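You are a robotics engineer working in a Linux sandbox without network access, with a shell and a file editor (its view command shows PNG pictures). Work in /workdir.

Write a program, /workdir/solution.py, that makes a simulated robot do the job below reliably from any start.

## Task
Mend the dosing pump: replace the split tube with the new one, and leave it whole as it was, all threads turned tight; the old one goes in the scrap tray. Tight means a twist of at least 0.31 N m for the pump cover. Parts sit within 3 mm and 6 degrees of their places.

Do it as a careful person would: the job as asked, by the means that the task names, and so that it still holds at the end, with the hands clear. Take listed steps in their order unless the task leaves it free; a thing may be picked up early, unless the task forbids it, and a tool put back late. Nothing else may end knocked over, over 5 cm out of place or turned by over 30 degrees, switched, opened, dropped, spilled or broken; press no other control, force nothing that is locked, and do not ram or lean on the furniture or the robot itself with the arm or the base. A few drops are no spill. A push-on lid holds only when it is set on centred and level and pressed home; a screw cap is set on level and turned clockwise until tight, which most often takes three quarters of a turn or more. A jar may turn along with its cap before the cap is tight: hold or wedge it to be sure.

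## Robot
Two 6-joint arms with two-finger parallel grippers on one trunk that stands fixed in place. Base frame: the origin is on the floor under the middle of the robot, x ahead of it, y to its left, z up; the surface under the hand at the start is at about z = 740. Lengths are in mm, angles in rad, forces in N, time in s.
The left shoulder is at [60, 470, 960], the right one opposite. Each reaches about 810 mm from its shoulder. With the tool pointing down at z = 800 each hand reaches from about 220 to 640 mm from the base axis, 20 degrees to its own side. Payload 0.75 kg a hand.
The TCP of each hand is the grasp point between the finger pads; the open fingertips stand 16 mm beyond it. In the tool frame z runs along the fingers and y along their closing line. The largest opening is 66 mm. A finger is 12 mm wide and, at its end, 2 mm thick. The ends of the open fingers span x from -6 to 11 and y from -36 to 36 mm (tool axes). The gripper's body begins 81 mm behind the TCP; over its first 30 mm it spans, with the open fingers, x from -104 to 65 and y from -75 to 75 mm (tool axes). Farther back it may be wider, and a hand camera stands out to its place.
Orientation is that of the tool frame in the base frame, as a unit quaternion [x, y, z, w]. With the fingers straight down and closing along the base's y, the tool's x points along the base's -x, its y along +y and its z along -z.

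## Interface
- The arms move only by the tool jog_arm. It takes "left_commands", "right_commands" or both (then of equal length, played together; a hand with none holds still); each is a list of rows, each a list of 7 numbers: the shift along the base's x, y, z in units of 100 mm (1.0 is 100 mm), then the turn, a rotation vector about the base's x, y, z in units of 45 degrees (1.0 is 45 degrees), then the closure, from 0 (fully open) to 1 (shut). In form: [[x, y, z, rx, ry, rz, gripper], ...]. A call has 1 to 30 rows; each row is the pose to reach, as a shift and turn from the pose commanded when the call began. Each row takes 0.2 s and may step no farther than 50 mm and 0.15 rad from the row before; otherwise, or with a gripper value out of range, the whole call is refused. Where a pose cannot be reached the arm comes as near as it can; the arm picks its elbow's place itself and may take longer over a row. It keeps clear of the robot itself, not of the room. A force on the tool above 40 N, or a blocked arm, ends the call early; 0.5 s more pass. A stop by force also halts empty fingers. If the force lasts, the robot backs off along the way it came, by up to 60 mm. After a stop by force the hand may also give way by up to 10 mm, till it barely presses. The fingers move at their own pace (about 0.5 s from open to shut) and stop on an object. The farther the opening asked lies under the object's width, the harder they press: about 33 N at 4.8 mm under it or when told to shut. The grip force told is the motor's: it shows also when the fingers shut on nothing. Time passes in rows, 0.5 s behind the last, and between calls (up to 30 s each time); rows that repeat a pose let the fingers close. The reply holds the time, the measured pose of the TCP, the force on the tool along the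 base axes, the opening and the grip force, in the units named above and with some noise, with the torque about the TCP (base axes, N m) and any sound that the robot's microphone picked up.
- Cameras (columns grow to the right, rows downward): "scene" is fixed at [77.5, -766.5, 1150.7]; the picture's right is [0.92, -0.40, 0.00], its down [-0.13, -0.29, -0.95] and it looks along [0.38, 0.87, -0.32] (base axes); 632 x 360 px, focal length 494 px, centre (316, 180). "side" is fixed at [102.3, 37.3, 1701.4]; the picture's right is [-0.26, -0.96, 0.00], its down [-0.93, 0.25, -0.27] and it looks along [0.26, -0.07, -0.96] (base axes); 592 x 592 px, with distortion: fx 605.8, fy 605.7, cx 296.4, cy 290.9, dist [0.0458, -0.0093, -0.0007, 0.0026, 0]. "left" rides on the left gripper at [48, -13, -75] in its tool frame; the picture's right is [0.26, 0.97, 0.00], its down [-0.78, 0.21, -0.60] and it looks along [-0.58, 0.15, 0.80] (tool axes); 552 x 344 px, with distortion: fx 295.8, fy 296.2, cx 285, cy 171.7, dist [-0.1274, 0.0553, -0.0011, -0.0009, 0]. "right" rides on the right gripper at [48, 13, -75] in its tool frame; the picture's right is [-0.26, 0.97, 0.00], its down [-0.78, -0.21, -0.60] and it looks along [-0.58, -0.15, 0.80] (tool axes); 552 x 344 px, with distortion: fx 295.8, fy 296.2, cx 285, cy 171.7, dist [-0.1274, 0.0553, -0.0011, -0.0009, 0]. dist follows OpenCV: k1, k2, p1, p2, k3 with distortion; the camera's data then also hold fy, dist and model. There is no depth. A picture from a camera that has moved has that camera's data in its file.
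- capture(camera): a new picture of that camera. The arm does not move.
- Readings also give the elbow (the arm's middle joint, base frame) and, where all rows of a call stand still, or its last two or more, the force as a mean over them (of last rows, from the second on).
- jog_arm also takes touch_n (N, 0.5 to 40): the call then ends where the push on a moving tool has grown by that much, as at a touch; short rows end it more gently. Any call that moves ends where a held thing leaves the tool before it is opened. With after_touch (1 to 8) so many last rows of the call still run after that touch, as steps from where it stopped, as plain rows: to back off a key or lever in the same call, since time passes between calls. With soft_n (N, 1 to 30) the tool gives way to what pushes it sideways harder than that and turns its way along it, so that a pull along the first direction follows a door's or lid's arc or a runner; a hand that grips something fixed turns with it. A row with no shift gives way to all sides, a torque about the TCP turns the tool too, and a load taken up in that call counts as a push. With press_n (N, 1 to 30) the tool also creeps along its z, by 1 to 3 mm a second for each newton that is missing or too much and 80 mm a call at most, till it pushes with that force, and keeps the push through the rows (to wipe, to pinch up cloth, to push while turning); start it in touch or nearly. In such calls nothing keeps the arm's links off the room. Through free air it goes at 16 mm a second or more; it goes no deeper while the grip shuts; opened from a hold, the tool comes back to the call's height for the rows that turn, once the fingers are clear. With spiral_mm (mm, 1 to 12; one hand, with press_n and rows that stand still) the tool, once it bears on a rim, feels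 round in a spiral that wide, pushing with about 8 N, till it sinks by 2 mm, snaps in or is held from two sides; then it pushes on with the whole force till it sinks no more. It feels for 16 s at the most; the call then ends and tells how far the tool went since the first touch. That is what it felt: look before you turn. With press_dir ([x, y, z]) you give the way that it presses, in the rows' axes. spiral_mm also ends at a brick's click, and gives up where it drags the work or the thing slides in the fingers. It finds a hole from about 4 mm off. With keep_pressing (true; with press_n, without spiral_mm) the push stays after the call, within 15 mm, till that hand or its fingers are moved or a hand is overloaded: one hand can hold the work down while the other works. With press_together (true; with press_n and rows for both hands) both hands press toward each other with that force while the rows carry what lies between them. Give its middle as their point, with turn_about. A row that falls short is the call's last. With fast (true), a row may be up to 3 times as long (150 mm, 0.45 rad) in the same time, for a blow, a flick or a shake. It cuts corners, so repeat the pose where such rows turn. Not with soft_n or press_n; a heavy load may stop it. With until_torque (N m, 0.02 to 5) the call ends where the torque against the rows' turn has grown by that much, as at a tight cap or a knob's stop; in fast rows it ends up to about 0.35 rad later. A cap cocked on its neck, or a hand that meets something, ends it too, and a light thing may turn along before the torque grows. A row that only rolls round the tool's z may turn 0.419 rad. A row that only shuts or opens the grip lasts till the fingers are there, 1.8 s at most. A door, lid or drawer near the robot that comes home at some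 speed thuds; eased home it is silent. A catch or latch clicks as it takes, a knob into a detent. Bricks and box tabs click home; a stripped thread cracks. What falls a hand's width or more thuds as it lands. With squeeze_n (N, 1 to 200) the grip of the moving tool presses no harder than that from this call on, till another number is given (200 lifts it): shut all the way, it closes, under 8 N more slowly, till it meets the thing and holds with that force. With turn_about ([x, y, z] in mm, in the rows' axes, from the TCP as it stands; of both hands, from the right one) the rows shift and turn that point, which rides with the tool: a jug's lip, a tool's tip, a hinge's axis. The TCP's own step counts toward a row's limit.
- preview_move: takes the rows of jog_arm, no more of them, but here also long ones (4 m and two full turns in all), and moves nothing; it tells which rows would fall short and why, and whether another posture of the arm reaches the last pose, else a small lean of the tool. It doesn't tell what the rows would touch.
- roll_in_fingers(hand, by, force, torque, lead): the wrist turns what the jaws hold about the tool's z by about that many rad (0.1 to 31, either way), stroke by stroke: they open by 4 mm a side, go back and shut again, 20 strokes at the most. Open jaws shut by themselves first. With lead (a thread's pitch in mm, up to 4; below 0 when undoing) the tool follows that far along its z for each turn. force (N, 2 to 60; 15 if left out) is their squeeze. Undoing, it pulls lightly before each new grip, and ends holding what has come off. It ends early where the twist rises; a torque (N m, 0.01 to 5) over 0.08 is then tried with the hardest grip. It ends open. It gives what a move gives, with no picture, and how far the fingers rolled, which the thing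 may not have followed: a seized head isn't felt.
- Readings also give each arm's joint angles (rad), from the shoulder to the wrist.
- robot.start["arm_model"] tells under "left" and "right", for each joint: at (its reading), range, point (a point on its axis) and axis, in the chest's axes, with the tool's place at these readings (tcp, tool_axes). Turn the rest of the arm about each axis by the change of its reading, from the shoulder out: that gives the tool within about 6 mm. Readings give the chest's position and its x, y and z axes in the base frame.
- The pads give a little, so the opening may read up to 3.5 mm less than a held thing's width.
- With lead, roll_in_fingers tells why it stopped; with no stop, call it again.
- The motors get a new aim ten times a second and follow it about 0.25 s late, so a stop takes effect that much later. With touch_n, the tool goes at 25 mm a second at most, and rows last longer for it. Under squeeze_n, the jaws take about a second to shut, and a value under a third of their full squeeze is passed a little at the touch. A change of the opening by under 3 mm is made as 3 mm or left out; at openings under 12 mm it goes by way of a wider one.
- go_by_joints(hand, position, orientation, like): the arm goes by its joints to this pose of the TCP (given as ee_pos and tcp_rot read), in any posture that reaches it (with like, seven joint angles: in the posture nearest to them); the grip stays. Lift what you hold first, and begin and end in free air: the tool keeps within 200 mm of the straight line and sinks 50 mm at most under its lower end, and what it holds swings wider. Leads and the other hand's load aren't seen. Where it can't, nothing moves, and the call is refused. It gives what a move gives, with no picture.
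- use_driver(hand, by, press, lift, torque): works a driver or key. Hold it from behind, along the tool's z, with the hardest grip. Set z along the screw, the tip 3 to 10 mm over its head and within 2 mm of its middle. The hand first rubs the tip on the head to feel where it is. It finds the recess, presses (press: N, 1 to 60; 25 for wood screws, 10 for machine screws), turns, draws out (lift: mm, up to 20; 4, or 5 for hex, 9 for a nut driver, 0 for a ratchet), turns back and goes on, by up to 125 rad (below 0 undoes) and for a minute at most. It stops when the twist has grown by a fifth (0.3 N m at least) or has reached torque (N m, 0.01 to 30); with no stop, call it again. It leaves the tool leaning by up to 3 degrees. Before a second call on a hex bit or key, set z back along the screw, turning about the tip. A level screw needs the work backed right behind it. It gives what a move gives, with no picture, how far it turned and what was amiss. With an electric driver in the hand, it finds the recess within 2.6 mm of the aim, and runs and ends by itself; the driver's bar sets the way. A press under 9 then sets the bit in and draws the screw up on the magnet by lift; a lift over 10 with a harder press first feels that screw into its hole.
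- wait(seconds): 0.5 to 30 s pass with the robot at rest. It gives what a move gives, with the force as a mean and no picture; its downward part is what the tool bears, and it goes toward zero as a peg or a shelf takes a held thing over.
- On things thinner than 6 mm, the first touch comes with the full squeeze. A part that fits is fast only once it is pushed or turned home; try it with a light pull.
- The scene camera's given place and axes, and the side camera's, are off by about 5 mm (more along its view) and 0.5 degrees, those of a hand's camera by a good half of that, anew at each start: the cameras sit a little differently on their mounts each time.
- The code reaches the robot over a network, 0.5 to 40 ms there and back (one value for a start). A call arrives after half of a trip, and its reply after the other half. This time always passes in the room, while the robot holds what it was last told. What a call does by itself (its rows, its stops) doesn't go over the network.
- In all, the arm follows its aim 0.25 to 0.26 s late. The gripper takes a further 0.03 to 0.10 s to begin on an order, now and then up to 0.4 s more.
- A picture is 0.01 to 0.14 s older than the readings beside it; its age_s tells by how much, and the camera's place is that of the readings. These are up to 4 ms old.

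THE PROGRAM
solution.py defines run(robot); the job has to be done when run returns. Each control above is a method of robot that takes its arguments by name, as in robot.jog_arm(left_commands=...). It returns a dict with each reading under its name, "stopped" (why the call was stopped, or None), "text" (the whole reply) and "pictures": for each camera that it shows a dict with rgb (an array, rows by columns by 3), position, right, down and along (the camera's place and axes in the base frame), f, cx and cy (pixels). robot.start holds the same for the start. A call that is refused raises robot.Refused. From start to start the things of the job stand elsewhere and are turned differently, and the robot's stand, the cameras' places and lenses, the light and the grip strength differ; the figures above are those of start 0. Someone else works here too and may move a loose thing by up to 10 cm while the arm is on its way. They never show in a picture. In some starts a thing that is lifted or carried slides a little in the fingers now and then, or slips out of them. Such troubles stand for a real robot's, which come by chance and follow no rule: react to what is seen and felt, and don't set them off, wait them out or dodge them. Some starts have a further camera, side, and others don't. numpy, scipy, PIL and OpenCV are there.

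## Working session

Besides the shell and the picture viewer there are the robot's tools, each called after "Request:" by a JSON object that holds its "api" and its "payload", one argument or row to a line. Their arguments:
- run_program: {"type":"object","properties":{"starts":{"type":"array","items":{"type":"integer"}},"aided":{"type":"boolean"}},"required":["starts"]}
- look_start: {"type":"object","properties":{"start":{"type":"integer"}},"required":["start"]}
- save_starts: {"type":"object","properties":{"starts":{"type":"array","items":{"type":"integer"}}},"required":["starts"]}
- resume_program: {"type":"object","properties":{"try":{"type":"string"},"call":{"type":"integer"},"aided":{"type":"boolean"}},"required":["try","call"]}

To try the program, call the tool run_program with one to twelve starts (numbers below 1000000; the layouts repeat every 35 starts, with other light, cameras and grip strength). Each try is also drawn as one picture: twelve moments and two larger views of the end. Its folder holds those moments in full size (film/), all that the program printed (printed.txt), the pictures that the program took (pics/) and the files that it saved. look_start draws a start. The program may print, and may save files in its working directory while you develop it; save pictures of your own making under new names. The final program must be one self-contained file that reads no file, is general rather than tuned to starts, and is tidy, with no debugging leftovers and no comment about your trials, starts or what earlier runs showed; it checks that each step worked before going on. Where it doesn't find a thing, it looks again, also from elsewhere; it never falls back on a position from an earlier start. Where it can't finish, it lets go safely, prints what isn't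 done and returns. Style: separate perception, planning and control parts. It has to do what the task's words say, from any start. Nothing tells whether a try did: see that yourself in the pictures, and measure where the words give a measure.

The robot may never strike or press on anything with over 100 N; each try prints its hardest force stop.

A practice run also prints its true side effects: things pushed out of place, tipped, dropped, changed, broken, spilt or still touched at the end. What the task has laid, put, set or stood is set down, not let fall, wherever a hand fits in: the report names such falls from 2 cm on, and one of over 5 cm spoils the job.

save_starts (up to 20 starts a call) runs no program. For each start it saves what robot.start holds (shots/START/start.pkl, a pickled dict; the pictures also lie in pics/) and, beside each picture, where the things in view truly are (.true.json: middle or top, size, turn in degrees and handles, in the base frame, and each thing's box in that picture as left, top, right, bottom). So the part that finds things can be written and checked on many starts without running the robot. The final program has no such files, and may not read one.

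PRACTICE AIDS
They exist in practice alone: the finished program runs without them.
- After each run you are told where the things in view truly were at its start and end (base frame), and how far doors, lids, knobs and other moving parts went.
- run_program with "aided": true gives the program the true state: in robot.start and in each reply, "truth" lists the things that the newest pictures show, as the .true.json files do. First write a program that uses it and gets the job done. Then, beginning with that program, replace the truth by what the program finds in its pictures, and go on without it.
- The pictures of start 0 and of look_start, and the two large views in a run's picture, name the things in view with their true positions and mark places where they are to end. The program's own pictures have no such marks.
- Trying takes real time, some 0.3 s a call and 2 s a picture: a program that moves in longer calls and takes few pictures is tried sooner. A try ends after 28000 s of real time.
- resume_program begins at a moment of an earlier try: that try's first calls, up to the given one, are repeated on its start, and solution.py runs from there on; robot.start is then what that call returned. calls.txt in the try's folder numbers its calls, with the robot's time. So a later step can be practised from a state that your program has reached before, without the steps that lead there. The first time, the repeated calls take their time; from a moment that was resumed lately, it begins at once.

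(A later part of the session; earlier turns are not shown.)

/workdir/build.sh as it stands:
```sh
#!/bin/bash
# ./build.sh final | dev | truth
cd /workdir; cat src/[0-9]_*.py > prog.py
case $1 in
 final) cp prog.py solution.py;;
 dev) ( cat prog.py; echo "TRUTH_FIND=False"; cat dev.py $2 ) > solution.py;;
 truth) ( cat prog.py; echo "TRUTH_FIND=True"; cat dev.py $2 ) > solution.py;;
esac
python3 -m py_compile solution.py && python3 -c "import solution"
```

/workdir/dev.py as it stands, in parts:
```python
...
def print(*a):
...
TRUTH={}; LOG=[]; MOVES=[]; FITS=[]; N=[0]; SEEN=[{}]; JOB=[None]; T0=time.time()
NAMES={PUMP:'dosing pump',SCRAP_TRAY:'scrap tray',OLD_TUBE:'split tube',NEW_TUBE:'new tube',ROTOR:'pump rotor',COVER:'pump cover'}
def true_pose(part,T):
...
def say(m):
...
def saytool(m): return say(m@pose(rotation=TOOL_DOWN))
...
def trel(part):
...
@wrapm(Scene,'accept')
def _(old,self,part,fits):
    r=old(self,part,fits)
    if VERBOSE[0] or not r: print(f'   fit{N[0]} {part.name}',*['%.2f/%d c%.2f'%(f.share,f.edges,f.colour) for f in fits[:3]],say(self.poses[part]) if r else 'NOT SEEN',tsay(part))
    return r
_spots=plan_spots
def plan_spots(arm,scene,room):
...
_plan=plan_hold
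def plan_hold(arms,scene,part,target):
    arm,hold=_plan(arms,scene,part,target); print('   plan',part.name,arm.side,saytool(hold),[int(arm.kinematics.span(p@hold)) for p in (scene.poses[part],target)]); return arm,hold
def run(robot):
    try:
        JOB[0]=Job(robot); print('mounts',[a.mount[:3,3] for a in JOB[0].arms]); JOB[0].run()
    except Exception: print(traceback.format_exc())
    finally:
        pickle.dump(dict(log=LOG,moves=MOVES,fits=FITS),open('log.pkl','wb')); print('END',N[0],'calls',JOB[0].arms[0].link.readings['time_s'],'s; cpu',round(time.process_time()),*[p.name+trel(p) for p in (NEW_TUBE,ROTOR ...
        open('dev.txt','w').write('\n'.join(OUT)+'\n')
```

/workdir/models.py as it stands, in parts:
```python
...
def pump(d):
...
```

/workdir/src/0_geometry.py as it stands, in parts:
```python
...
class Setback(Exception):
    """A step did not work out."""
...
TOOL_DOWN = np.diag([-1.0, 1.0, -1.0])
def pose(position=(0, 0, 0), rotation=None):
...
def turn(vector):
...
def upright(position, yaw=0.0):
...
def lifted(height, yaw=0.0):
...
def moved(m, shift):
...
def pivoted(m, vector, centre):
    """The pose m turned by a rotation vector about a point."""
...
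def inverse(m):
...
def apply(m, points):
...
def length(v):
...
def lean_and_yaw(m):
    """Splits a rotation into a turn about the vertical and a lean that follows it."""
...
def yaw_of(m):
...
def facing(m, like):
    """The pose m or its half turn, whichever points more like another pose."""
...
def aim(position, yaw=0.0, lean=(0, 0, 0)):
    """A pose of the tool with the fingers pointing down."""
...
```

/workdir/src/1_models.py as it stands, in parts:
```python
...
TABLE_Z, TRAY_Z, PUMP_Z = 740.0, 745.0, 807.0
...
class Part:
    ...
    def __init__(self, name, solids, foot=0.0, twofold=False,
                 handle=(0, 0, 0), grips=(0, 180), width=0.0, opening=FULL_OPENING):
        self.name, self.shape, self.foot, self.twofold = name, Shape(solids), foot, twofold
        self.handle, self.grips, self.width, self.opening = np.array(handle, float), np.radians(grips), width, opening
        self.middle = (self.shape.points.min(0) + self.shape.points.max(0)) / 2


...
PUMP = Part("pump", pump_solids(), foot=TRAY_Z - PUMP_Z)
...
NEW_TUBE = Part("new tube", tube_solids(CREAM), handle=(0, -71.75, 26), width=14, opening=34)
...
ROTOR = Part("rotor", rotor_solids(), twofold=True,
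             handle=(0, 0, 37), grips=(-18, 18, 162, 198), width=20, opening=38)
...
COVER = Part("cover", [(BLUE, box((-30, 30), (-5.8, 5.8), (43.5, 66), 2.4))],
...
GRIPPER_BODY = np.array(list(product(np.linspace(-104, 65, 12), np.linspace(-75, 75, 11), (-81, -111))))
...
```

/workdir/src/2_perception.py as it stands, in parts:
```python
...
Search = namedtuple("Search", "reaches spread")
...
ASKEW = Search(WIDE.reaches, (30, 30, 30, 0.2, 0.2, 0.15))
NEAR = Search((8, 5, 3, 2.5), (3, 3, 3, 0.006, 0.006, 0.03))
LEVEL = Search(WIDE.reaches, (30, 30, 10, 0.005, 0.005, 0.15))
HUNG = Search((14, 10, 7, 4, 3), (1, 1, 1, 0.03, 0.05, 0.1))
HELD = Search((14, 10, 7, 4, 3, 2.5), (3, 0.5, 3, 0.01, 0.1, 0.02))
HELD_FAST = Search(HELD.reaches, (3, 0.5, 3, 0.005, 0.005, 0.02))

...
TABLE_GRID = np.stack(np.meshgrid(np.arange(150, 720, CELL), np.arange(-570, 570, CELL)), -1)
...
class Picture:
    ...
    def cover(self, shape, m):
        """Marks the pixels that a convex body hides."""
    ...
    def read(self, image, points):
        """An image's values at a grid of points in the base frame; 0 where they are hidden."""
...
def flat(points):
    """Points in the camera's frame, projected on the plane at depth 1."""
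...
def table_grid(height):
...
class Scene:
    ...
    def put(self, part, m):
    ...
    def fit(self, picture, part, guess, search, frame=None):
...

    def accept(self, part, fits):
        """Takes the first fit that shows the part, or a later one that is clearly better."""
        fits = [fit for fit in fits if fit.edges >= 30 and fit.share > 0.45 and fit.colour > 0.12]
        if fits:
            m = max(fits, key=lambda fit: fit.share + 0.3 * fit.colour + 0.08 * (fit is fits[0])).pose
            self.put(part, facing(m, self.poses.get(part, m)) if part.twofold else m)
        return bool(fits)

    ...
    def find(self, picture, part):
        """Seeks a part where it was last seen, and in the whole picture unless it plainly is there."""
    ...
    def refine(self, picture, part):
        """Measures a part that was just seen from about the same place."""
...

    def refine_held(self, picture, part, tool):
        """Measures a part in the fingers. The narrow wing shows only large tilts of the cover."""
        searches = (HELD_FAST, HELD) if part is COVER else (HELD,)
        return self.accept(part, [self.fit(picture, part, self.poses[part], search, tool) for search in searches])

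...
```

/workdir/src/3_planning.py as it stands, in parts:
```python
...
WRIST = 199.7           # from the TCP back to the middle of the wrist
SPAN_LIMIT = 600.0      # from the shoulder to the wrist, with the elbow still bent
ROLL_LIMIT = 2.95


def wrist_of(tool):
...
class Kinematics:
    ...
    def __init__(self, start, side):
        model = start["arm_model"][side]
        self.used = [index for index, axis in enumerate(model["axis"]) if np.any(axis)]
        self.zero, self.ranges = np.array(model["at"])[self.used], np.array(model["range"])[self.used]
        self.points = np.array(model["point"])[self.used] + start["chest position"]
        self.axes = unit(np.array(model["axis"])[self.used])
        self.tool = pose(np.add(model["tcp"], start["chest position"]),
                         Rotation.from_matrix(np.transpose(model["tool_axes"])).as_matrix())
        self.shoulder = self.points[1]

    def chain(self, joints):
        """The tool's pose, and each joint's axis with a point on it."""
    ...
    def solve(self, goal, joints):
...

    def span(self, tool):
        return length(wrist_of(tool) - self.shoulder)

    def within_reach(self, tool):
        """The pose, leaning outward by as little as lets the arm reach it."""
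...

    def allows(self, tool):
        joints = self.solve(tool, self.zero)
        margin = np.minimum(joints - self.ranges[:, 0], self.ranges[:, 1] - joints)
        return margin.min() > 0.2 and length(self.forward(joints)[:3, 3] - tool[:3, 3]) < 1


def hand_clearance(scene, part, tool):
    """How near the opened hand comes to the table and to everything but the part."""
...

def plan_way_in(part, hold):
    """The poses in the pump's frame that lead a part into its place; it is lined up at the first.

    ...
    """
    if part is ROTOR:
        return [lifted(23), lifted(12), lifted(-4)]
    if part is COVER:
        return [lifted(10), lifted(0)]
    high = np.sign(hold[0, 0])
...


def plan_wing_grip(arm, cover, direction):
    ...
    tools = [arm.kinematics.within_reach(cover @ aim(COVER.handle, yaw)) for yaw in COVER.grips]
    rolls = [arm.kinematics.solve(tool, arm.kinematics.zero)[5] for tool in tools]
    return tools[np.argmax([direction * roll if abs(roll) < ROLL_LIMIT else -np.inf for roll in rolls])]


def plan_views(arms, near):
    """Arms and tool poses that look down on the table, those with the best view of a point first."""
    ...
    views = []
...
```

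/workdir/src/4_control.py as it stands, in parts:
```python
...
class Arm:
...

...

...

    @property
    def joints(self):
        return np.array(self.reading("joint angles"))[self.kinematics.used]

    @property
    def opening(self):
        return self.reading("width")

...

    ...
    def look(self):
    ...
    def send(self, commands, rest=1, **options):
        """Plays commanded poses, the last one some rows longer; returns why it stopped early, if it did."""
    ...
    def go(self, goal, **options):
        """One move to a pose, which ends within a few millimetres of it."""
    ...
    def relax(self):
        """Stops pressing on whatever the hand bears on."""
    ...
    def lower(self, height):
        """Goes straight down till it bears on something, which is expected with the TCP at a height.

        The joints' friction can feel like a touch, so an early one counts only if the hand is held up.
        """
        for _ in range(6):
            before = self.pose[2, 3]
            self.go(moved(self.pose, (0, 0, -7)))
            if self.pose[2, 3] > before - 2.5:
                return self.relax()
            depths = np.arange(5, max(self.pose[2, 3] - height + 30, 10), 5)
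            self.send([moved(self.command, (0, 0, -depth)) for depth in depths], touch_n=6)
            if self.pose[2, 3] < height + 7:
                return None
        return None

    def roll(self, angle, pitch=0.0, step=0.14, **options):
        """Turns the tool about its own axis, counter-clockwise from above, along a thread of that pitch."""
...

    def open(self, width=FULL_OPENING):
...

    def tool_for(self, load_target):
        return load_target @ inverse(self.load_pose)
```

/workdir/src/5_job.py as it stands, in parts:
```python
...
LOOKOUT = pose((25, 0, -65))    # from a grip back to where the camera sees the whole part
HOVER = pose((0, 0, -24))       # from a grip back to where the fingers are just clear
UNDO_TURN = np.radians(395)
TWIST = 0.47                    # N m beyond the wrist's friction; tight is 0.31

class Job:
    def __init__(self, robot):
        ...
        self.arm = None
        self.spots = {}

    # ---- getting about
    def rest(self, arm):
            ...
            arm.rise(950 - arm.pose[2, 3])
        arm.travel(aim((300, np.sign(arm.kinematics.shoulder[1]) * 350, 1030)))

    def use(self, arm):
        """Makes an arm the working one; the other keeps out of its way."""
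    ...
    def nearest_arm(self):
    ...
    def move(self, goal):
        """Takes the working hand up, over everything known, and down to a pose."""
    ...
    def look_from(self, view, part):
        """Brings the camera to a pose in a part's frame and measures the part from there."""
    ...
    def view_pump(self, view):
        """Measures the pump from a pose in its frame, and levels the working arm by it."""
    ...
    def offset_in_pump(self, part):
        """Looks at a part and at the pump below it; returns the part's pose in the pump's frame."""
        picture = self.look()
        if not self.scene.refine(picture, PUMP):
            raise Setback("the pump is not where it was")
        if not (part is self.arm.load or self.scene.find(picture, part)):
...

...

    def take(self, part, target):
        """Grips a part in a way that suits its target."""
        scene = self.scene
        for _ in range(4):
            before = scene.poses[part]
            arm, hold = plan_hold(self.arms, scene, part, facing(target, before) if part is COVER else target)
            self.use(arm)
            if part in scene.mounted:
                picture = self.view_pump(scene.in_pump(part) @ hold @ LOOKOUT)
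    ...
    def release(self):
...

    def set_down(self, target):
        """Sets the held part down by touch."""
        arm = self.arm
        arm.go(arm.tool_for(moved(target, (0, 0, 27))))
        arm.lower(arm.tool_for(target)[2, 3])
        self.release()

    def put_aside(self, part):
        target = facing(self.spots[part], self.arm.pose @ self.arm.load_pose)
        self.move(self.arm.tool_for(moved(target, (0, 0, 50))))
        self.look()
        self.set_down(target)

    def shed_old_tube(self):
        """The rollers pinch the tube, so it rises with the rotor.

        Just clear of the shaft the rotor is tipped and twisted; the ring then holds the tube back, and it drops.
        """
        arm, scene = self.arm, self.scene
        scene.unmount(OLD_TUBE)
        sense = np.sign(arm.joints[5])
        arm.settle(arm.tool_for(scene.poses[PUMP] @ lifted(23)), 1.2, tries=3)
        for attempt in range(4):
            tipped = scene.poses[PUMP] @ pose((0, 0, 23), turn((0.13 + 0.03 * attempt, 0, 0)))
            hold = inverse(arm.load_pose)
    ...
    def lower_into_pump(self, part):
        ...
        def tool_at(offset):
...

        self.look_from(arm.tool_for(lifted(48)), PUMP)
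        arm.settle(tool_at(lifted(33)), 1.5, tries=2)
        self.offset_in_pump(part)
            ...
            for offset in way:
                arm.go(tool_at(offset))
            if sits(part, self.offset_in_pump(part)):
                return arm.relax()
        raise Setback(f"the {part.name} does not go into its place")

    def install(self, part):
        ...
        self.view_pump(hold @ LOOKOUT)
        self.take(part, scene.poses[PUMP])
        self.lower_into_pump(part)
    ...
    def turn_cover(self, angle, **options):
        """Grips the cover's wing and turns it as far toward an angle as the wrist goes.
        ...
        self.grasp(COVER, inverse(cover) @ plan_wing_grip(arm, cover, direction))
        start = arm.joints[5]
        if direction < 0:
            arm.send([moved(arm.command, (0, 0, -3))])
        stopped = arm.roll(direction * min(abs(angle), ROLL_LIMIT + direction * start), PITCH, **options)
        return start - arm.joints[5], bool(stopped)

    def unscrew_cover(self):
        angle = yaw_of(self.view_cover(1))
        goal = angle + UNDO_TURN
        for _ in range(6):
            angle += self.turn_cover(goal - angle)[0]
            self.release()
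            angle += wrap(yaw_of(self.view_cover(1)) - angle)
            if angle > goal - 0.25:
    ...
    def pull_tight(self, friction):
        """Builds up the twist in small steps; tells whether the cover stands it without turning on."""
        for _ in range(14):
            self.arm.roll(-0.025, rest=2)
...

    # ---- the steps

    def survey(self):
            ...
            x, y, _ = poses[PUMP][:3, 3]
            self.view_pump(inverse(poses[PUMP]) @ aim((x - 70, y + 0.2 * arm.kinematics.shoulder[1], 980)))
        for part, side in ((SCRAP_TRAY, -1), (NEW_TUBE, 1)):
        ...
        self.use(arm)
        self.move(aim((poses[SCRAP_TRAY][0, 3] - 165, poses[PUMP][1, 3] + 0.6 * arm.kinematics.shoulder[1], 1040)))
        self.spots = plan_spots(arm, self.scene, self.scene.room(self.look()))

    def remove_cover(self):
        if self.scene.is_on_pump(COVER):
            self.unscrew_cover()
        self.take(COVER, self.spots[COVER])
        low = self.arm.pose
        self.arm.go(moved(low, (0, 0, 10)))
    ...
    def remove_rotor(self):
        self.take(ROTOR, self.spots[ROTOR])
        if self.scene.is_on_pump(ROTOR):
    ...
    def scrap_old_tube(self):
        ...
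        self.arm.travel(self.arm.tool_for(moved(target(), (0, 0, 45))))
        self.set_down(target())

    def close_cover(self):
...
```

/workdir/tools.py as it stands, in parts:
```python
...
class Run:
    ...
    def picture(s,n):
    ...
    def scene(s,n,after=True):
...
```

View /workdir/v/a.png

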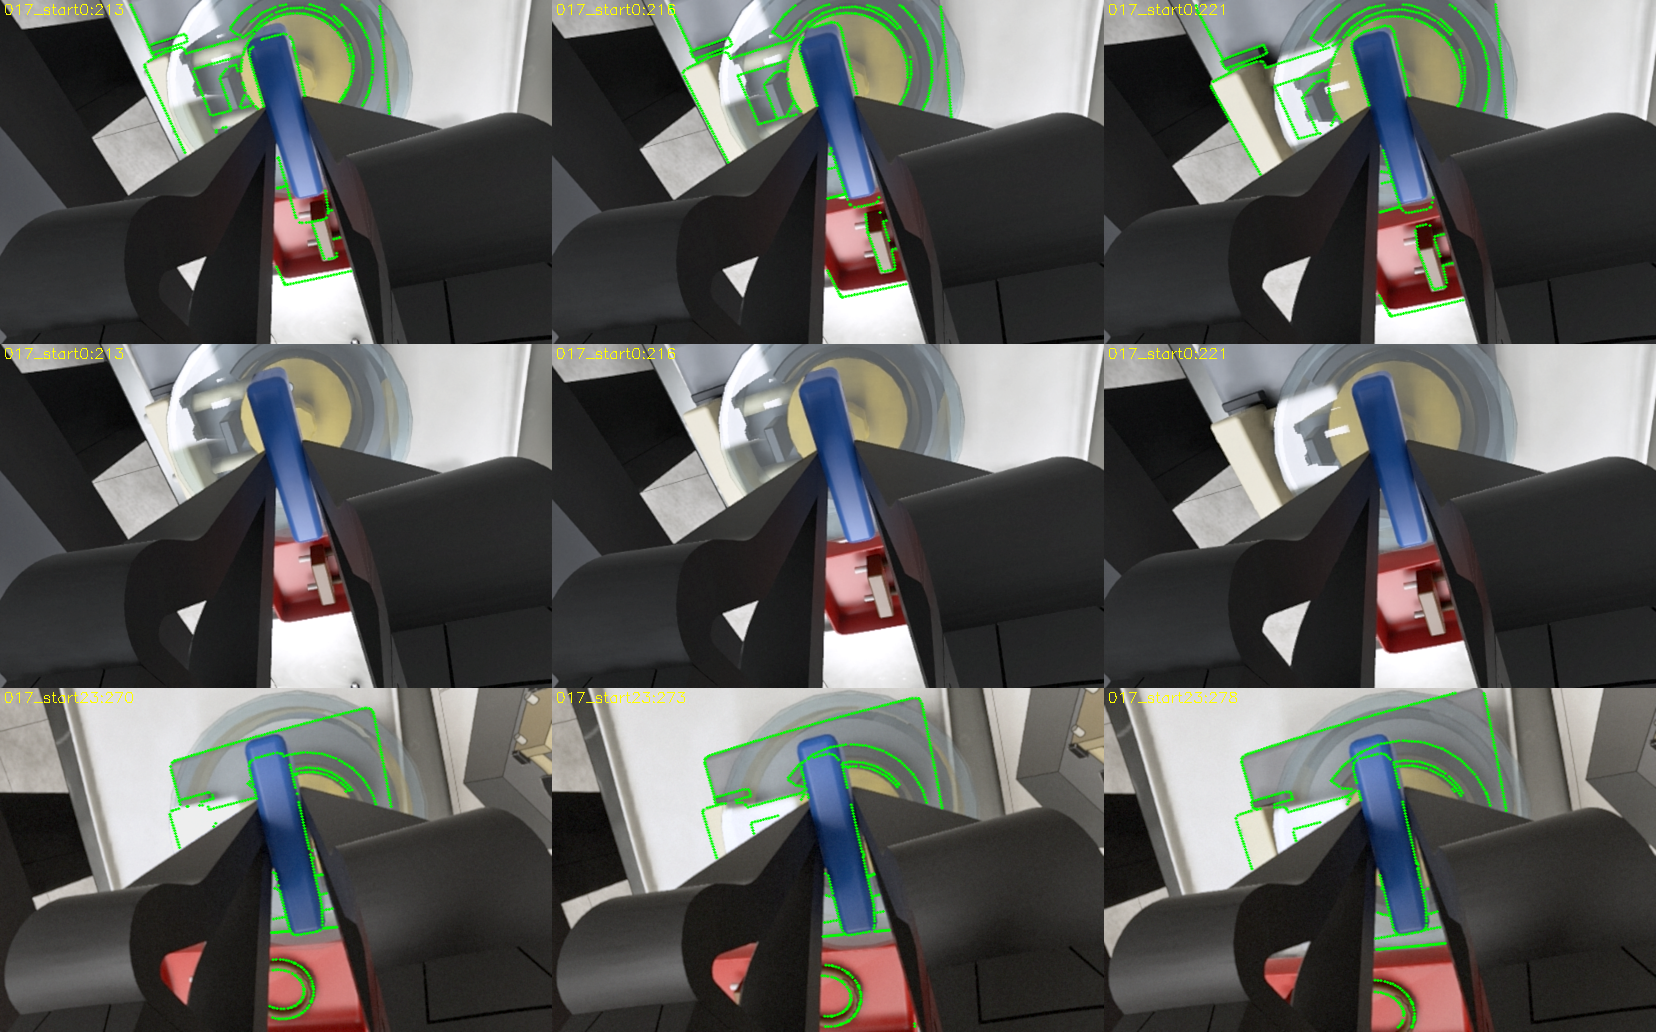

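```bash
cd /workdir; cat > ed.py <<'E'
class F:
    def __init__(s,n):
        import glob; s.p=glob.glob(f'/workdir/src/{n}_*.py')[0] if isinstance(n,int) else n; s.s=open(s.p).read()
    def r(s,a,b):
        assert s.s.count(a)==1,(s.s.count(a),a); s.s=s.s.replace(a,b); return s
    def between(s,a,b,new):
        i=s.s.index(a); j=s.s.index(b,i) if b else len(s.s); s.s=s.s[:i]+new+s.s[j:]; return s
    def __enter__(s): return s
    def __exit__(s,e,*a):
        if e is None: open(s.p,'w').write(s.s)
E
python3 - <<'E'
from ed import F
with F(1) as f:
    f.r("        self.middle = (","        self.middle = (")
with F(2) as f:
    f.r("NEAR = Search((8, 5, 3, 2.5), (3, 3, 3, 0.006, 0.006, 0.03))","NEAR = Search((10, 7, 5, 3, 2.5), (3, 3, 3, 0.006, 0.006, 0.03))\nSTEADY = Search(NEAR.reaches, (3, 3, 0.5, 0.003, 0.003, 0.02))")
    f.r("HELD = Search((14, 10, 7, 4, 3, 2.5), (3, 0.5, 3, 0.01, 0.1, 0.02))","HELD = Search((26, 18, 12, 8, 5, 3, 2.5), (8, 0.5, 8, 0.01, 0.12, 0.02))")
    f.r("HELD_FAST = Search(HELD.reaches, (3, 0.5, 3, 0.005, 0.005, 0.02))","HELD_FAST = Search(HELD.reaches, (8, 0.5, 8, 0.005, 0.005, 0.02))")
    f.r('''    def accept(self, part, fits):''','''    def accept(self, part, fits, share=0.45):''').r("fit.share > 0.45 and","fit.share > share and")
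    f.r('''    def refine_held(''','''    def refine_pump(self, picture):
        """Measures the pump under a held part, which hides much of it."""
        return self.accept(PUMP, [self.fit(picture, PUMP, self.poses[PUMP], STEADY)], share=0.33)

    def refine_held(''')
with F(3) as f:
    f.r("ROLL_LIMIT = 2.95\n","ROLL_LIMIT = 2.95\nUNDO_TURN = np.radians(395)\n")
    f.r('''        self.shoulder = self.points[1]
''','''        self.shoulder = self.points[1]
        self.outward = np.sign(self.shoulder[1])
''')
    f.r('''    def span(self, tool):''','''    def roll_of(self, joints):
        """The last joint's angle, counted clockwise from above."""
        return joints[5] * np.sign(self.axes[5] @ self.tool[:3, 2])

    def span(self, tool):''')
    f.between("def plan_hold(","def plan_way_in(",'''def awkwardness(arm, scene, part, tool):
    """A cost for an arm that is stretched or folded, and for a hand that has no room."""
    span = arm.kinematics.span(moved(tool, (0, 0, 30)))
    crowding = max(2 - hand_clearance(scene, part, tool), 0)
    return (max(span - 550, 310 - span, 0) / 30) ** 2 + span / 2000 + 2 * crowding


def plan_hold(arms, scene, part, target=None, former=None):
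    """The arm, and the tool's pose in the part's frame, that take a part where it is and bring it to a target.

    The tool may lean about its closing line to gain reach, best with the camera on the upper side.
    A former choice stands unless another is clearly better.
    """
    places = [scene.poses[part]] + ([] if target is None else [target])
    options = []
    for arm, yaw, lean in product(arms, part.grips, np.radians(np.arange(-25, 50, 5))):
        hold = aim(part.handle, yaw) @ pose(rotation=turn((0, lean, 0)))
        tools = [place @ hold for place in places]
        if max(map(arm.kinematics.span, tools)) < SPAN_LIMIT + 15:
            cost = (lean / (0.35 if lean > 0 else 0.18)) ** 2 + sum(awkwardness(arm, scene, part, m) for m in tools)
            options.append((cost - (former is not None and arm is former[0] and np.allclose(hold, former[1])), arm, hold))
    for _, arm, hold in sorted(options, key=lambda option: option[0]):
        if all(arm.kinematics.allows(place @ hold) for place in places):
            return arm, hold
    raise Setback(f"no hand can move the {part.name}")


def plan_spot(arm, scene, room, radius, spare):
    """A free place on the near part of the table for a round thing, leaving room for one of a spare radius."""
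    span = length(table_grid(TABLE_Z + 40 + WRIST) - arm.kinematics.shoulder)
    ahead = TABLE_GRID[..., 0] - scene.poses[SCRAP_TRAY][0, 3]
    allowed = (span > 280) & (span < 550) & (ahead > -112) & (ahead < 0) & (room > 15)
    if not allowed.any():
        raise Setback("there is no room on the table")
    places, room = TABLE_GRID[allowed][::3], room[allowed][::3]
    left_over = np.minimum(room, length(places[:, None] - places) - radius).max(1) - spare
    margin = np.minimum(np.minimum(room - radius, left_over), 25)
    return places[np.argmax(margin - 0.03 * length(places - scene.poses[PUMP][:2, 3]))]


def plan_parking(arm, scene, part, place):
    """A held part's pose at a place, turned so that the hand keeps toward the robot and the pump."""
    options, grip = [], yaw_of(inverse(arm.load_pose) @ pose(rotation=TOOL_DOWN))
    for yaw in np.radians((0, 90, 180, 270)):
        target = upright((*place, TABLE_Z - part.foot), yaw - grip)
        tool = arm.tool_for(target)
        extent = (apply(tool, GRIPPER_BODY)[:, :2] * (1, arm.kinematics.outward)).max(0).sum()
        options.append((awkwardness(arm, scene, part, tool) + extent / 30 + 50 * (not arm.kinematics.allows(tool)), target))
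    return min(options, key=lambda option: option[0])[1]


''')
    f.r('''    def allows(self, tool):
''','''    def allows(self, tool):
        tool = self.within_reach(tool)
''')
    f.r("rolls = [arm.kinematics.solve(tool, arm.kinematics.zero)[5] for tool in tools]","rolls = [arm.kinematics.roll_of(arm.kinematics.solve(tool, arm.kinematics.zero)) for tool in tools]")
    f.r('''def plan_views(''','''def plan_undo_turn(arm, cover):
    """A turn that frees the cover. Far out, the wing ends in line with the arm, so that the hand can lean."""
    if arm.kinematics.span(cover @ aim(COVER.handle)) < 565:
        return UNDO_TURN
    x, y, _ = cover[:3, 3] - arm.kinematics.shoulder
    return UNDO_TURN + max((np.arctan2(y, x) - yaw_of(cover) - UNDO_TURN + 0.7) % np.pi - 1.1, 0)


def plan_views(''')
with F(4) as f:
    f.between("        The joints' friction can feel","    def roll(self",'''        The joints' friction can feel like a touch, so an early one counts only if the hand is held up.
        """
        for _ in range(6):
            before = self.pose[2, 3]
            self.go(moved(self.pose, (0, 0, -7)))
            if self.pose[2, 3] > before - 2.5:
                self.relax()
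                break
            depths = np.arange(5, max(self.pose[2, 3] - height + 30, 10), 5)
            self.send([moved(self.command, (0, 0, -depth)) for depth in depths], touch_n=6)
            if self.pose[2, 3] < height + 7:
                break

''')
    f.r('''    @property
    def twist(self):''','''    @property
    def rolled(self):
        return self.kinematics.roll_of(self.joints)

    @property
    def twist(self):''')
with F(5) as f:
    f.r("UNDO_TURN = np.radians(395)\n","").r("TWIST = 0.47 ","TWIST = 0.45 ")
    f.r("        self.spots = {}\n","        self.holds = {}\n        self.room = None\n")
    f.r("np.sign(arm.kinematics.shoulder[1]) * 350","arm.kinematics.outward * 350")
    f.r('''        if not self.scene.refine(picture, PUMP):
''','''        if not (self.scene.refine_pump(picture) if self.arm.load else self.scene.find(picture, PUMP)):
''')
    f.r('''    def take(self, part, target):
        """Grips a part in a way that suits its target."""
''','''    def choose_hold(self, part, target):
        arms = [self.nearest_arm()] if target is None else self.arms
        arm, hold = self.holds[part] = plan_hold(arms, self.scene, part, target, self.holds.get(part))
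        self.use(arm)
        return hold

    def take(self, part, target=None):
        """Grips a part in a way that suits its target."""
''')
    f.r('''            before = scene.poses[part]
            arm, hold = plan_hold(self.arms, scene, part, facing(target, before) if part is COVER else target)
            self.use(arm)
''','''            before, hold = scene.poses[part], self.choose_hold(part, target)
''')
    f.between("    def set_down(","    def shed_old_tube(",'''    def set_down(self, target):
        """Sets the held part down by touch; tells whether its place was free."""
        arm = self.arm
        height = arm.tool_for(target)[2, 3]
        arm.go(arm.tool_for(moved(target, (0, 0, 27))))
        arm.lower(height)
        if arm.pose[2, 3] > height + 14:
            return False
        self.release()
        return True

    def put_aside(self, part):
        radius, spare = (48, 32) if part is COVER else (32, 0)
        for _ in range(3):
            place = plan_spot(self.arm, self.scene, self.room, radius, spare)
            self.room = np.minimum(self.room, length(TABLE_GRID - place) - radius)
            target = plan_parking(self.arm, self.scene, part, place)
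            self.move(self.arm.tool_for(moved(target, (0, 0, 50))))
            self.look()
            if self.set_down(target):
                return
        raise Setback(f"there is no place for the {part.name}")

''')
    f.r("sense = np.sign(arm.joints[5])","sense = np.sign(arm.rolled)")
    f.r('''        self.look_from(arm.tool_for(lifted(48)), PUMP)
''','''        self.move(tool_at(lifted(48)))
        self.offset_in_pump(part)
''')
    f.r('''                arm.go(tool_at(offset))
''','''                arm.go(tool_at(offset))
            if part is COVER:
                arm.assume_load_level()
''')
    f.between("        if part is COVER:\n            scene.put(part, facing(","        self.take(part, scene.poses[PUMP])",'''        self.view_pump(self.choose_hold(part, scene.poses[PUMP]) @ LOOKOUT)
''')
    f.r("start = arm.joints[5]","start = arm.rolled").r("start - arm.joints[5]","start - arm.rolled")
    f.r('''        if direction < 0:
            arm.send([moved(arm.command, (0, 0, -3))])
''','''        arm.send([moved(arm.command, (0, 0, -4))])
''')
    f.r("goal = angle + UNDO_TURN","goal = angle + plan_undo_turn(self.arm, self.scene.poses[COVER])")
    f.r('''            angle += self.turn_cover(goal - angle)[0]
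''','''            angle += self.turn_cover(goal - angle)[0]
            self.arm.relax()
''')
    f.between("        for _ in range(14):","    # ---- the steps",'''        firm = 0
        for _ in range(14):
            self.arm.roll(-0.018, rest=2)
            twist = self.arm.twist - friction
            firm += twist > 0.8 * TWIST
            if twist > TWIST or firm == 4:
                return True
        return False

''')
    f.r("self.spots = plan_spots(arm, self.scene, self.scene.room(self.look()))","self.room = self.scene.room(self.look())")
    f.r("self.take(COVER, self.spots[COVER])","self.take(COVER)").r("self.take(ROTOR, self.spots[ROTOR])","self.take(ROTOR)")
    f.r('''        self.set_down(target())
''','''        if not self.set_down(target()):
            raise Setback("the split tube does not go into the scrap tray")
''')
    f.r('''            self.unscrew_cover()
        self.install(COVER)''','''            self.unscrew_cover()
            self.scene.put(COVER, facing(self.scene.poses[COVER], self.scene.poses[PUMP]))
        self.install(COVER)''')
    f.r("y + 0.2 * arm.kinematics.shoulder[1]","y + 95 * arm.kinematics.outward").r("+ 0.6 * arm.kinematics.shoulder[1]","+ 280 * arm.kinematics.outward")
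with F(4) as f:
    f.r('''    def tool_for(self''','''    def assume_load_level(self):
        """Pressed on something level, a held thing pivots in the fingers and lies flat."""
        load, closing = self.pose @ self.load_pose, self.pose[:3, 1]
        flat_load = pivoted(load, -closing * (lean_and_yaw(load)[0] @ closing), apply(load, self.load.middle))
        self.load_pose = inverse(self.pose) @ flat_load

    def tool_for(self''')
with F('/workdir/dev.py') as f:
    f.between("_spots=plan_spots","def run(robot):",'''_spot=plan_spot
def plan_spot(arm,scene,room,*a):
    r=_spot(arm,scene,room,*a); print('   spot',r,'room %.0f'%room[np.unravel_index(length(TABLE_GRID-r).argmin(),room.shape)]); return r
_plan=plan_hold
def plan_hold(arms,scene,part,target,former):
    arm,hold=_plan(arms,scene,part,target,former); print('   plan',part.name,arm.side,saytool(hold),[int(arm.kinematics.span(p@hold)) for p in (scene.poses[part],target) if p is not None]); return arm,hold
''')
    f.r("def _(old,self,part,fits):\n    r=old(self,part,fits)","def _(old,self,part,fits,**k):\n    r=old(self,part,fits,**k)")
    f.r("*[p.name+trel(p) for p in (NEW_TUBE,ROTOR,COVER)]","*[p.name+trel(p) for p in (NEW_TUBE,ROTOR)]")
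E
./build.sh dev && python3 - <<'E'
from tools import *
# replay the held-cover and pump fits with the new searches
for name,ns in (('017_start0',(213,216,221)),('017_start23',(270,273,278))):
    r=Run(name)
    for n in ns:
        p=r.picture(n); sc=r.scene(n,False); tool=p.camera@inverse(p.e['mount'])
        if n in (213,270): P0=sc.poses[PUMP]; H=inverse(tool)@[f for f in r.fits if f[0]==n][0][2]
        sc.put(PUMP,P0); sc.put(COVER,tool@H)
        fs=[sc.fit(p,COVER,sc.poses[COVER],s,tool) for s in (HELD_FAST,HELD)]
        sc.accept(COVER,fs); f=sc.fit(p,PUMP,P0,STEADY); sc.put(PUMP,f.pose); P0=f.pose; H=inverse(tool)@sc.poses[COVER]
        T=p.e['truth']; print(n,[(round(x.share,2),say(inverse(f.pose)@x.pose)) for x in fs],round(f.share,2),say(f.pose),'T',say(inverse(true_pose(PUMP,T))@true_pose(COVER,T)),T['pump cover']['tilt'])
E
```

```text
213 [(np.float64(0.8), '(-3.4 -2.2 36.7|-0.1 0.1 1.3)'), (np.float64(0.84), '(-7.4 -2.3 37.6|-0.3 4.8 0.6)')] 0.56 (368.5 -14.4 806.9|0.0 -0.0 -92.0) T (-4.2 -2.1 36.5|0.0 0.0 1.0) 4
216 [(np.float64(0.74), '(-2.0 -1.8 21.3|-0.9 0.8 0.2)'), (np.float64(0.72), '(-2.1 -1.9 21.3|-1.0 0.9 0.2)')] 0.63 (368.5 -14.5 806.8|0.0 -0.0 -91.9) T (-2.2 -1.0 21.5|0.0 0.0 0.0) 5
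221 [(np.float64(0.78), '(-1.2 0.5 4.3|0.7 1.6 -0.8)'), (np.float64(0.84), '(0.2 -0.5 1.0|0.3 0.1 -0.4)')] 0.58 (368.0 -14.2 807.0|0.0 -0.0 -91.8) T (-0.3 -0.0 3.5|0.0 0.0 0.0) 0
270 [(np.float64(0.82), '(-7.5 -2.8 44.6|-0.5 0.1 0.1)'), (np.float64(0.82), '(-8.6 -3.0 44.6|-0.7 1.2 -0.1)')] 0.49 (464.9 -9.0 807.0|-0.0 -0.0 -84.1) T (-6.0 -0.5 53.5|0.0 0.0 -1.0) 1
273 [(np.float64(0.81), '(-4.6 0.3 30.4|0.5 -0.3 0.0)'), (np.float64(0.81), '(-5.4 0.3 30.5|0.4 0.4 -0.1)')] 0.47 (464.8 -9.0 806.9|-0.0 -0.0 -84.3) T (-3.8 2.3 39.5|0.0 0.0 -1.0) 1
278 [(np.float64(0.81), '(-6.6 -1.0 9.3|0.1 -0.1 -0.1)'), (np.float64(0.82), '(-6.6 -1.0 9.4|0.1 -0.2 -0.1)')] 0.44 (465.0 -9.2 806.9|-0.1 -0.0 -84.3) T (-4.9 0.4 17.5|0.0 0.0 -1.0) 1
```

```bash
cd /workdir && ls && wc -l src/* && cat build.sh && cat src/0_geometry.py src/1_models.py
```

```text
__pycache__
ba.py
ba2.py
ba3.py
ba4.py
build.sh
cand.pkl
ctl.py
dev.py
ds.pkl
ds.py
ed.py
exp
f1.py
f2.py
f3.pkl
f3.py
f4.py
f5.py
f6.py
fing.py
fr.py
fr2.py
kin.py
lay.py
lg.sh
models.py
mont.py
mounts.pkl
pf.pkl
pf.py
pics
pp.sh
prog.py
reach.py
rect.py
runs
shots
solution.py
src
st.py
start0
summ.py
t1.py
tools.py
tri.py
tri2.py
v
views.pkl
views2.pkl
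vis.py
vis_old.py
zoom.py
  182 src/0_geometry.py
   92 src/1_models.py
  367 src/2_perception.py
  209 src/3_planning.py
  202 src/4_control.py
  390 src/5_job.py
 1442 total
#!/bin/bash
# ./build.sh final | dev | truth
cd /workdir; cat src/[0-9]_*.py > prog.py
case $1 in
 final) cp prog.py solution.py;;
 dev) ( cat prog.py; echo "TRUTH_FIND=False"; cat dev.py $2 ) > solution.py;;
 truth) ( cat prog.py; echo "TRUTH_FIND=True"; cat dev.py $2 ) > solution.py;;
esac
python3 -m py_compile solution.py && python3 -c "import solution"
"""Mend the dosing pump: replace its split tube with the new one.

The cover is unscrewed and set aside with the rotor, the split tube goes into
the scrap tray, and new tube, rotor and cover go back into the pump.

The parts are found in the hand cameras' pictures by their colours and outlines.
The arms are soft, so every close move is corrected by a new picture.

Lengths are in mm and angles in rad; a pose is a 4 x 4 matrix in the base frame.
"""
from collections import namedtuple
from itertools import product

import cv2
import numpy as np
from scipy.ndimage import binary_propagation, maximum_filter
from scipy.spatial import ConvexHull
from scipy.spatial.transform import Rotation


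class Setback(Exception):
    """A step did not work out."""


# =============================================================================
# Geometry
# =============================================================================

TOOL_DOWN = np.diag([-1.0, 1.0, -1.0])


def pose(position=(0, 0, 0), rotation=None):
    m = np.eye(4)
    m[:3, 3] = position
    if rotation is not None:
        m[:3, :3] = rotation
    return m


def turn(vector):
    return Rotation.from_rotvec(vector).as_matrix()


def rotvec(m):
    return Rotation.from_matrix(m[:3, :3]).as_rotvec()


def upright(position, yaw=0.0):
    return pose(position, turn((0, 0, yaw)))


def lifted(height, yaw=0.0):
    return upright((0, 0, height), yaw)


def moved(m, shift):
    return pose(m[:3, 3] + shift, m[:3, :3])


def pivoted(m, vector, centre):
    """The pose m turned by a rotation vector about a point."""
    rotation = turn(vector)
    return pose(centre - rotation @ centre, rotation) @ m


def inverse(m):
    return pose(-m[:3, :3].T @ m[:3, 3], m[:3, :3].T)


def rigid(m):
    """The pose without the rounding errors that build up in long products."""
    return pose(m[:3, 3], turn(rotvec(m)))


def apply(m, points):
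    return np.asarray(points) @ m[:3, :3].T + m[:3, 3]


def length(v):
    return np.linalg.norm(v, axis=-1)


def unit(v):
    return np.asarray(v, float) / length(v)[..., None]


def wrap(angle):
    return (angle + np.pi) % (2 * np.pi) - np.pi


def lean_and_yaw(m):
    """Splits a rotation into a turn about the vertical and a lean that follows it."""
    axis = np.cross((0, 0, 1), m[:3, 2])
    lean = axis / max(length(axis), 1e-9) * np.arctan2(length(axis), m[2, 2])
    level = turn(-lean) @ m[:3, :3]
    return lean, np.arctan2(level[1, 0], level[0, 0])


def tilt_of(m):
    return length(lean_and_yaw(m)[0])


def yaw_of(m):
    return lean_and_yaw(m)[1]


def facing(m, like):
    """The pose m or its half turn, whichever points more like another pose."""
    return m if m[:3, 0] @ like[:3, 0] > 0 else m @ lifted(0, np.pi)


def aim(position, yaw=0.0, lean=(0, 0, 0)):
    """A pose of the tool with the fingers pointing down."""
    return pose(position, turn(lean) @ turn((0, 0, yaw)) @ TOOL_DOWN)


def box(x, y, z, rounding=0.0):
    signs = np.array(list(product((-1, 1), repeat=3)))
    bevel = unit(list(product((0, 1), repeat=3))[1:]) - 1
    corners = np.array(list(product(x, y, z)), float)
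    return np.unique((corners[:, None] + rounding * signs[:, None] * bevel).reshape(-1, 3), axis=0)


def prism(radius, z, sides, centre=(0, 0)):
    angles = (np.arange(sides) + 0.5) * 2 * np.pi / sides
    return np.array([(centre[0] + radius * np.cos(a), centre[1] + radius * np.sin(a), h)
                     for h in z for a in angles])


def hose(path, radius):
    """The straight pieces of a round hose along a level path."""
    steps = unit(np.diff(path, axis=0))
    side = unit(np.cross(np.vstack([steps[:1], steps[:-1] + steps[1:], steps[-1:]]), (0, 0, 1)))
    angles = np.linspace(0, 2 * np.pi, 12, endpoint=False)[:, None]
    rings = [point + radius * (np.cos(angles) * s + np.sin(angles) * (0, 0, 1))
             for point, s in zip(path, side)]
    return [np.vstack(pair) for pair in zip(rings, rings[1:])]


def curved_wall(radii, z, degrees, pieces):
    angles = np.radians(np.linspace(*degrees, pieces + 1))
    return [np.array([(r * np.cos(a), r * np.sin(a), h) for a in pair for r in radii for h in z])
            for pair in zip(angles, angles[1:])]


class Shape:
    """A body made of convex solids, each given as (material, corner points)."""

    def __init__(self, solids):
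        self.materials = np.array([material for material, _ in solids])
        self.points = np.vstack([points for _, points in solids])
        self.centres = np.array([points.mean(0) for _, points in solids])
        self.radii = [length(points - points.mean(0)).max() for _, points in solids]
        self.faces, edges = [], []
        for index, (_, points) in enumerate(solids):
            hull = ConvexHull(points)
            self.faces.append(np.unique(hull.equations.round(5), axis=0))
            normal = hull.equations[:, :3]
            for face, corner in product(range(len(normal)), range(3)):
                other = hull.neighbors[face, corner]
                if other > face and normal[face] @ normal[other] < 0.99999:
                    ends = points[np.delete(hull.simplices[face], corner)]
                    edges.append((ends, normal[[face, other]], index))
        self.edge_ends, self.edge_normals, self.edge_solid = map(np.array, zip(*edges))

    def cast(self, origin, rays):
        """How far along each ray the body is met, and in which material."""
        depth, material = np.full(len(rays), np.inf), np.zeros(len(rays), int)
        squares = (rays * rays).sum(1)
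        for faces, centre, radius, stuff in zip(self.faces, self.centres - origin, self.radii, self.materials):
            near = np.flatnonzero((rays @ centre) ** 2 >= (centre @ centre - radius ** 2) * squares)
            if len(near):
                slope = rays[near] @ faces[:, :3].T
                reach = -(faces[:, :3] @ origin + faces[:, 3]) / np.where(np.abs(slope) < 1e-12, 1e-12, slope)
                enter = np.where(slope < 0, reach, 0).max(1)
                hit = (enter < np.where(slope >= 0, reach, np.inf).min(1)) & (enter < depth[near])
                depth[near[hit]], material[near[hit]] = enter[hit], stuff
        return depth, material

    def clearance(self, points):
        """About how near the nearest of the points comes to the body."""
        return min((points @ faces[:, :3].T + faces[:, 3]).max(1).min() for faces in self.faces)


# =============================================================================
# The parts and the hand
# =============================================================================
# The pump's frame lies on top of its body, in the middle of the ring; the tube's
# block points along -y. A part that sits in its place has this same frame.

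TABLE_Z, TRAY_Z, PUMP_Z = 740.0, 745.0, 807.0
PITCH = 4.0
THREAD_START = 4.0      # height of the cover when it lies loose on its thread
FULL_OPENING = 66.0

WHITE, GREY, BLACK, FINGER, BROWN, CREAM, YELLOW, BLUE, STEEL, RED = range(10)
COLOURS = np.array([(0.92, 0.92, 0.92), (0.56, 0.575, 0.61), (0.21, 0.215, 0.225), (0.11, 0.11, 0.11),
                    (0.5, 0.37, 0.26), (0.91, 0.885, 0.77), (0.82, 0.7, 0.27), (0.18, 0.33, 0.63),
                    (0.65, 0.68, 0.7), (0.83, 0.23, 0.2)])


class Part:
    """A thing of the job.

    foot: height of its underside in its own frame.
    twofold: whether it looks the same after a half turn.
    handle, grips: where the fingers take it, and the hand's yaws there (degrees; at 0 they close along y).
    width, opening: its thickness there, and how far the fingers open for it.
    """

    def __init__(self, name, solids, foot=0.0, twofold=False,
                 handle=(0, 0, 0), grips=(0, 180), width=0.0, opening=FULL_OPENING):
        self.name, self.shape, self.foot, self.twofold = name, Shape(solids), foot, twofold
        self.handle, self.grips, self.width, self.opening = np.array(handle, float), np.radians(grips), width, opening
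        self.middle = (self.shape.points.min(0) + self.shape.points.max(0)) / 2


def pump_solids():
    ring = curved_wall((37, 43.1), (0, 25.7), (-40.5, 220.5), 20)
    divider = box((-9.7, 9.7), (-42, -36.4), (0, 25.7))
    guides = [box(x, (-82, -60.5), (0, 8)) for x in ((31.5, 35.8), (-35.8, -31.5))]
    return ([(GREY, box((-65, 65), (-87.5, 57.5), (-60, 0), 4.3)),
             (STEEL, box((-3.4, 3.4), (-3.4, 3.4), (18.5, 19)))]
            + [(BLACK, solid) for solid in ring + [divider] + guides])


def tube_solids(material):
    loop = [(29.7 * np.cos(a), 29.7 * np.sin(a)) for a in np.radians(np.linspace(-38.1, 218.1, 19))]
    path = np.array([(x, y, 5.4) for x, y in [(21, -64.5), (21, -26)] + loop + [(-21, -26), (-21, -64.5)]])
    block = box((-30, 30), (-79, -64.5), (0, 32.2), 2)
    return [(material, solid) for solid in [block] + hose(path, 5)]


def rotor_solids():
    pins = [(STEEL, prism(2.5, (18, 18.3), 12, (x, 0))) for x in (-18, 18)]
    return [(YELLOW, prism(31.8, (14.5, 18), 40)), (YELLOW, prism(10.7, (18, 36), 10))] + pins


def scrap_tray_solids():
    sides = [box(x, (-105, 105), (0, 30)) for x in ((-57.5, -54.5), (54.5, 57.5))]
    ends = [box((-57.5, 57.5), y, (0, 30)) for y in ((-105, -102), (102, 105))]
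    return [(RED, solid) for solid in [box((-57.5, 57.5), (-105, 105), (0, 4))] + sides + ends]


PUMP = Part("pump", pump_solids(), foot=TRAY_Z - PUMP_Z)
SCRAP_TRAY = Part("scrap tray", scrap_tray_solids(), twofold=True)
OLD_TUBE = Part("split tube", tube_solids(BROWN), handle=(0, -71.75, 26), width=14, opening=34)
NEW_TUBE = Part("new tube", tube_solids(CREAM), handle=(0, -71.75, 26), width=14, opening=34)
# The rotor's knob has ten flats; the fingers take two of them.
ROTOR = Part("rotor", rotor_solids(), twofold=True,
             handle=(0, 0, 37), grips=(-18, 18, 162, 198), width=20, opening=38)
# The cover is clear, so only its blue wing is modelled.
COVER = Part("cover", [(BLUE, box((-30, 30), (-5.8, 5.8), (43.5, 66), 2.4))],
             foot=19, twofold=True, handle=(0, 0, 64), width=11, opening=40)

# One finger in the tool's frame, measured from its pad.
BLADE = np.array([(-0.85, 0.06, 16.1), (9.1, 0.06, 16.1), (-0.85, 1.92, 16.1), (9.1, 1.92, 16.1),
                  (-21.05, 5.63, -40), (20.25, 13.6, -40), (-21.05, 25, -40), (20.25, 26.45, -40)])
KNUCKLE = np.array([(x, y, z) for y in (9, 25) for x, z in
                    ((14, -30), (21, -37), (28, -45), (30, -52), (27, -60), (20, -72), (-10, -72), (-10, -36))]
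                   + [(-25, 6, -42), (-25, 8, -72), (8, 5.5, -40)])
BLADES = {side: Shape([(FINGER, BLADE * (1, side, 1))]) for side in (1, -1)}
KNUCKLES = {side: Shape([(FINGER, KNUCKLE * (1, side, 1))]) for side in (1, -1)}
GRIPPER_BODY = np.array(list(product(np.linspace(-104, 65, 12), np.linspace(-75, 75, 11), (-81, -111))))


def placed_fingers(shapes, tool, opening):
    return [(shape, tool @ pose((0, side * opening / 2, 0))) for side, shape in shapes.items()]


def hand_points(opening):
    """Points on the fingers and on the gripper's body, in the tool's frame."""
    finger = np.vstack([np.linspace(BLADE[:4], BLADE[4:], 6).reshape(-1, 3), KNUCKLE]) + (0, opening / 2, 0)
    return np.vstack([finger, finger * (1, -1, 1), GRIPPER_BODY])
```

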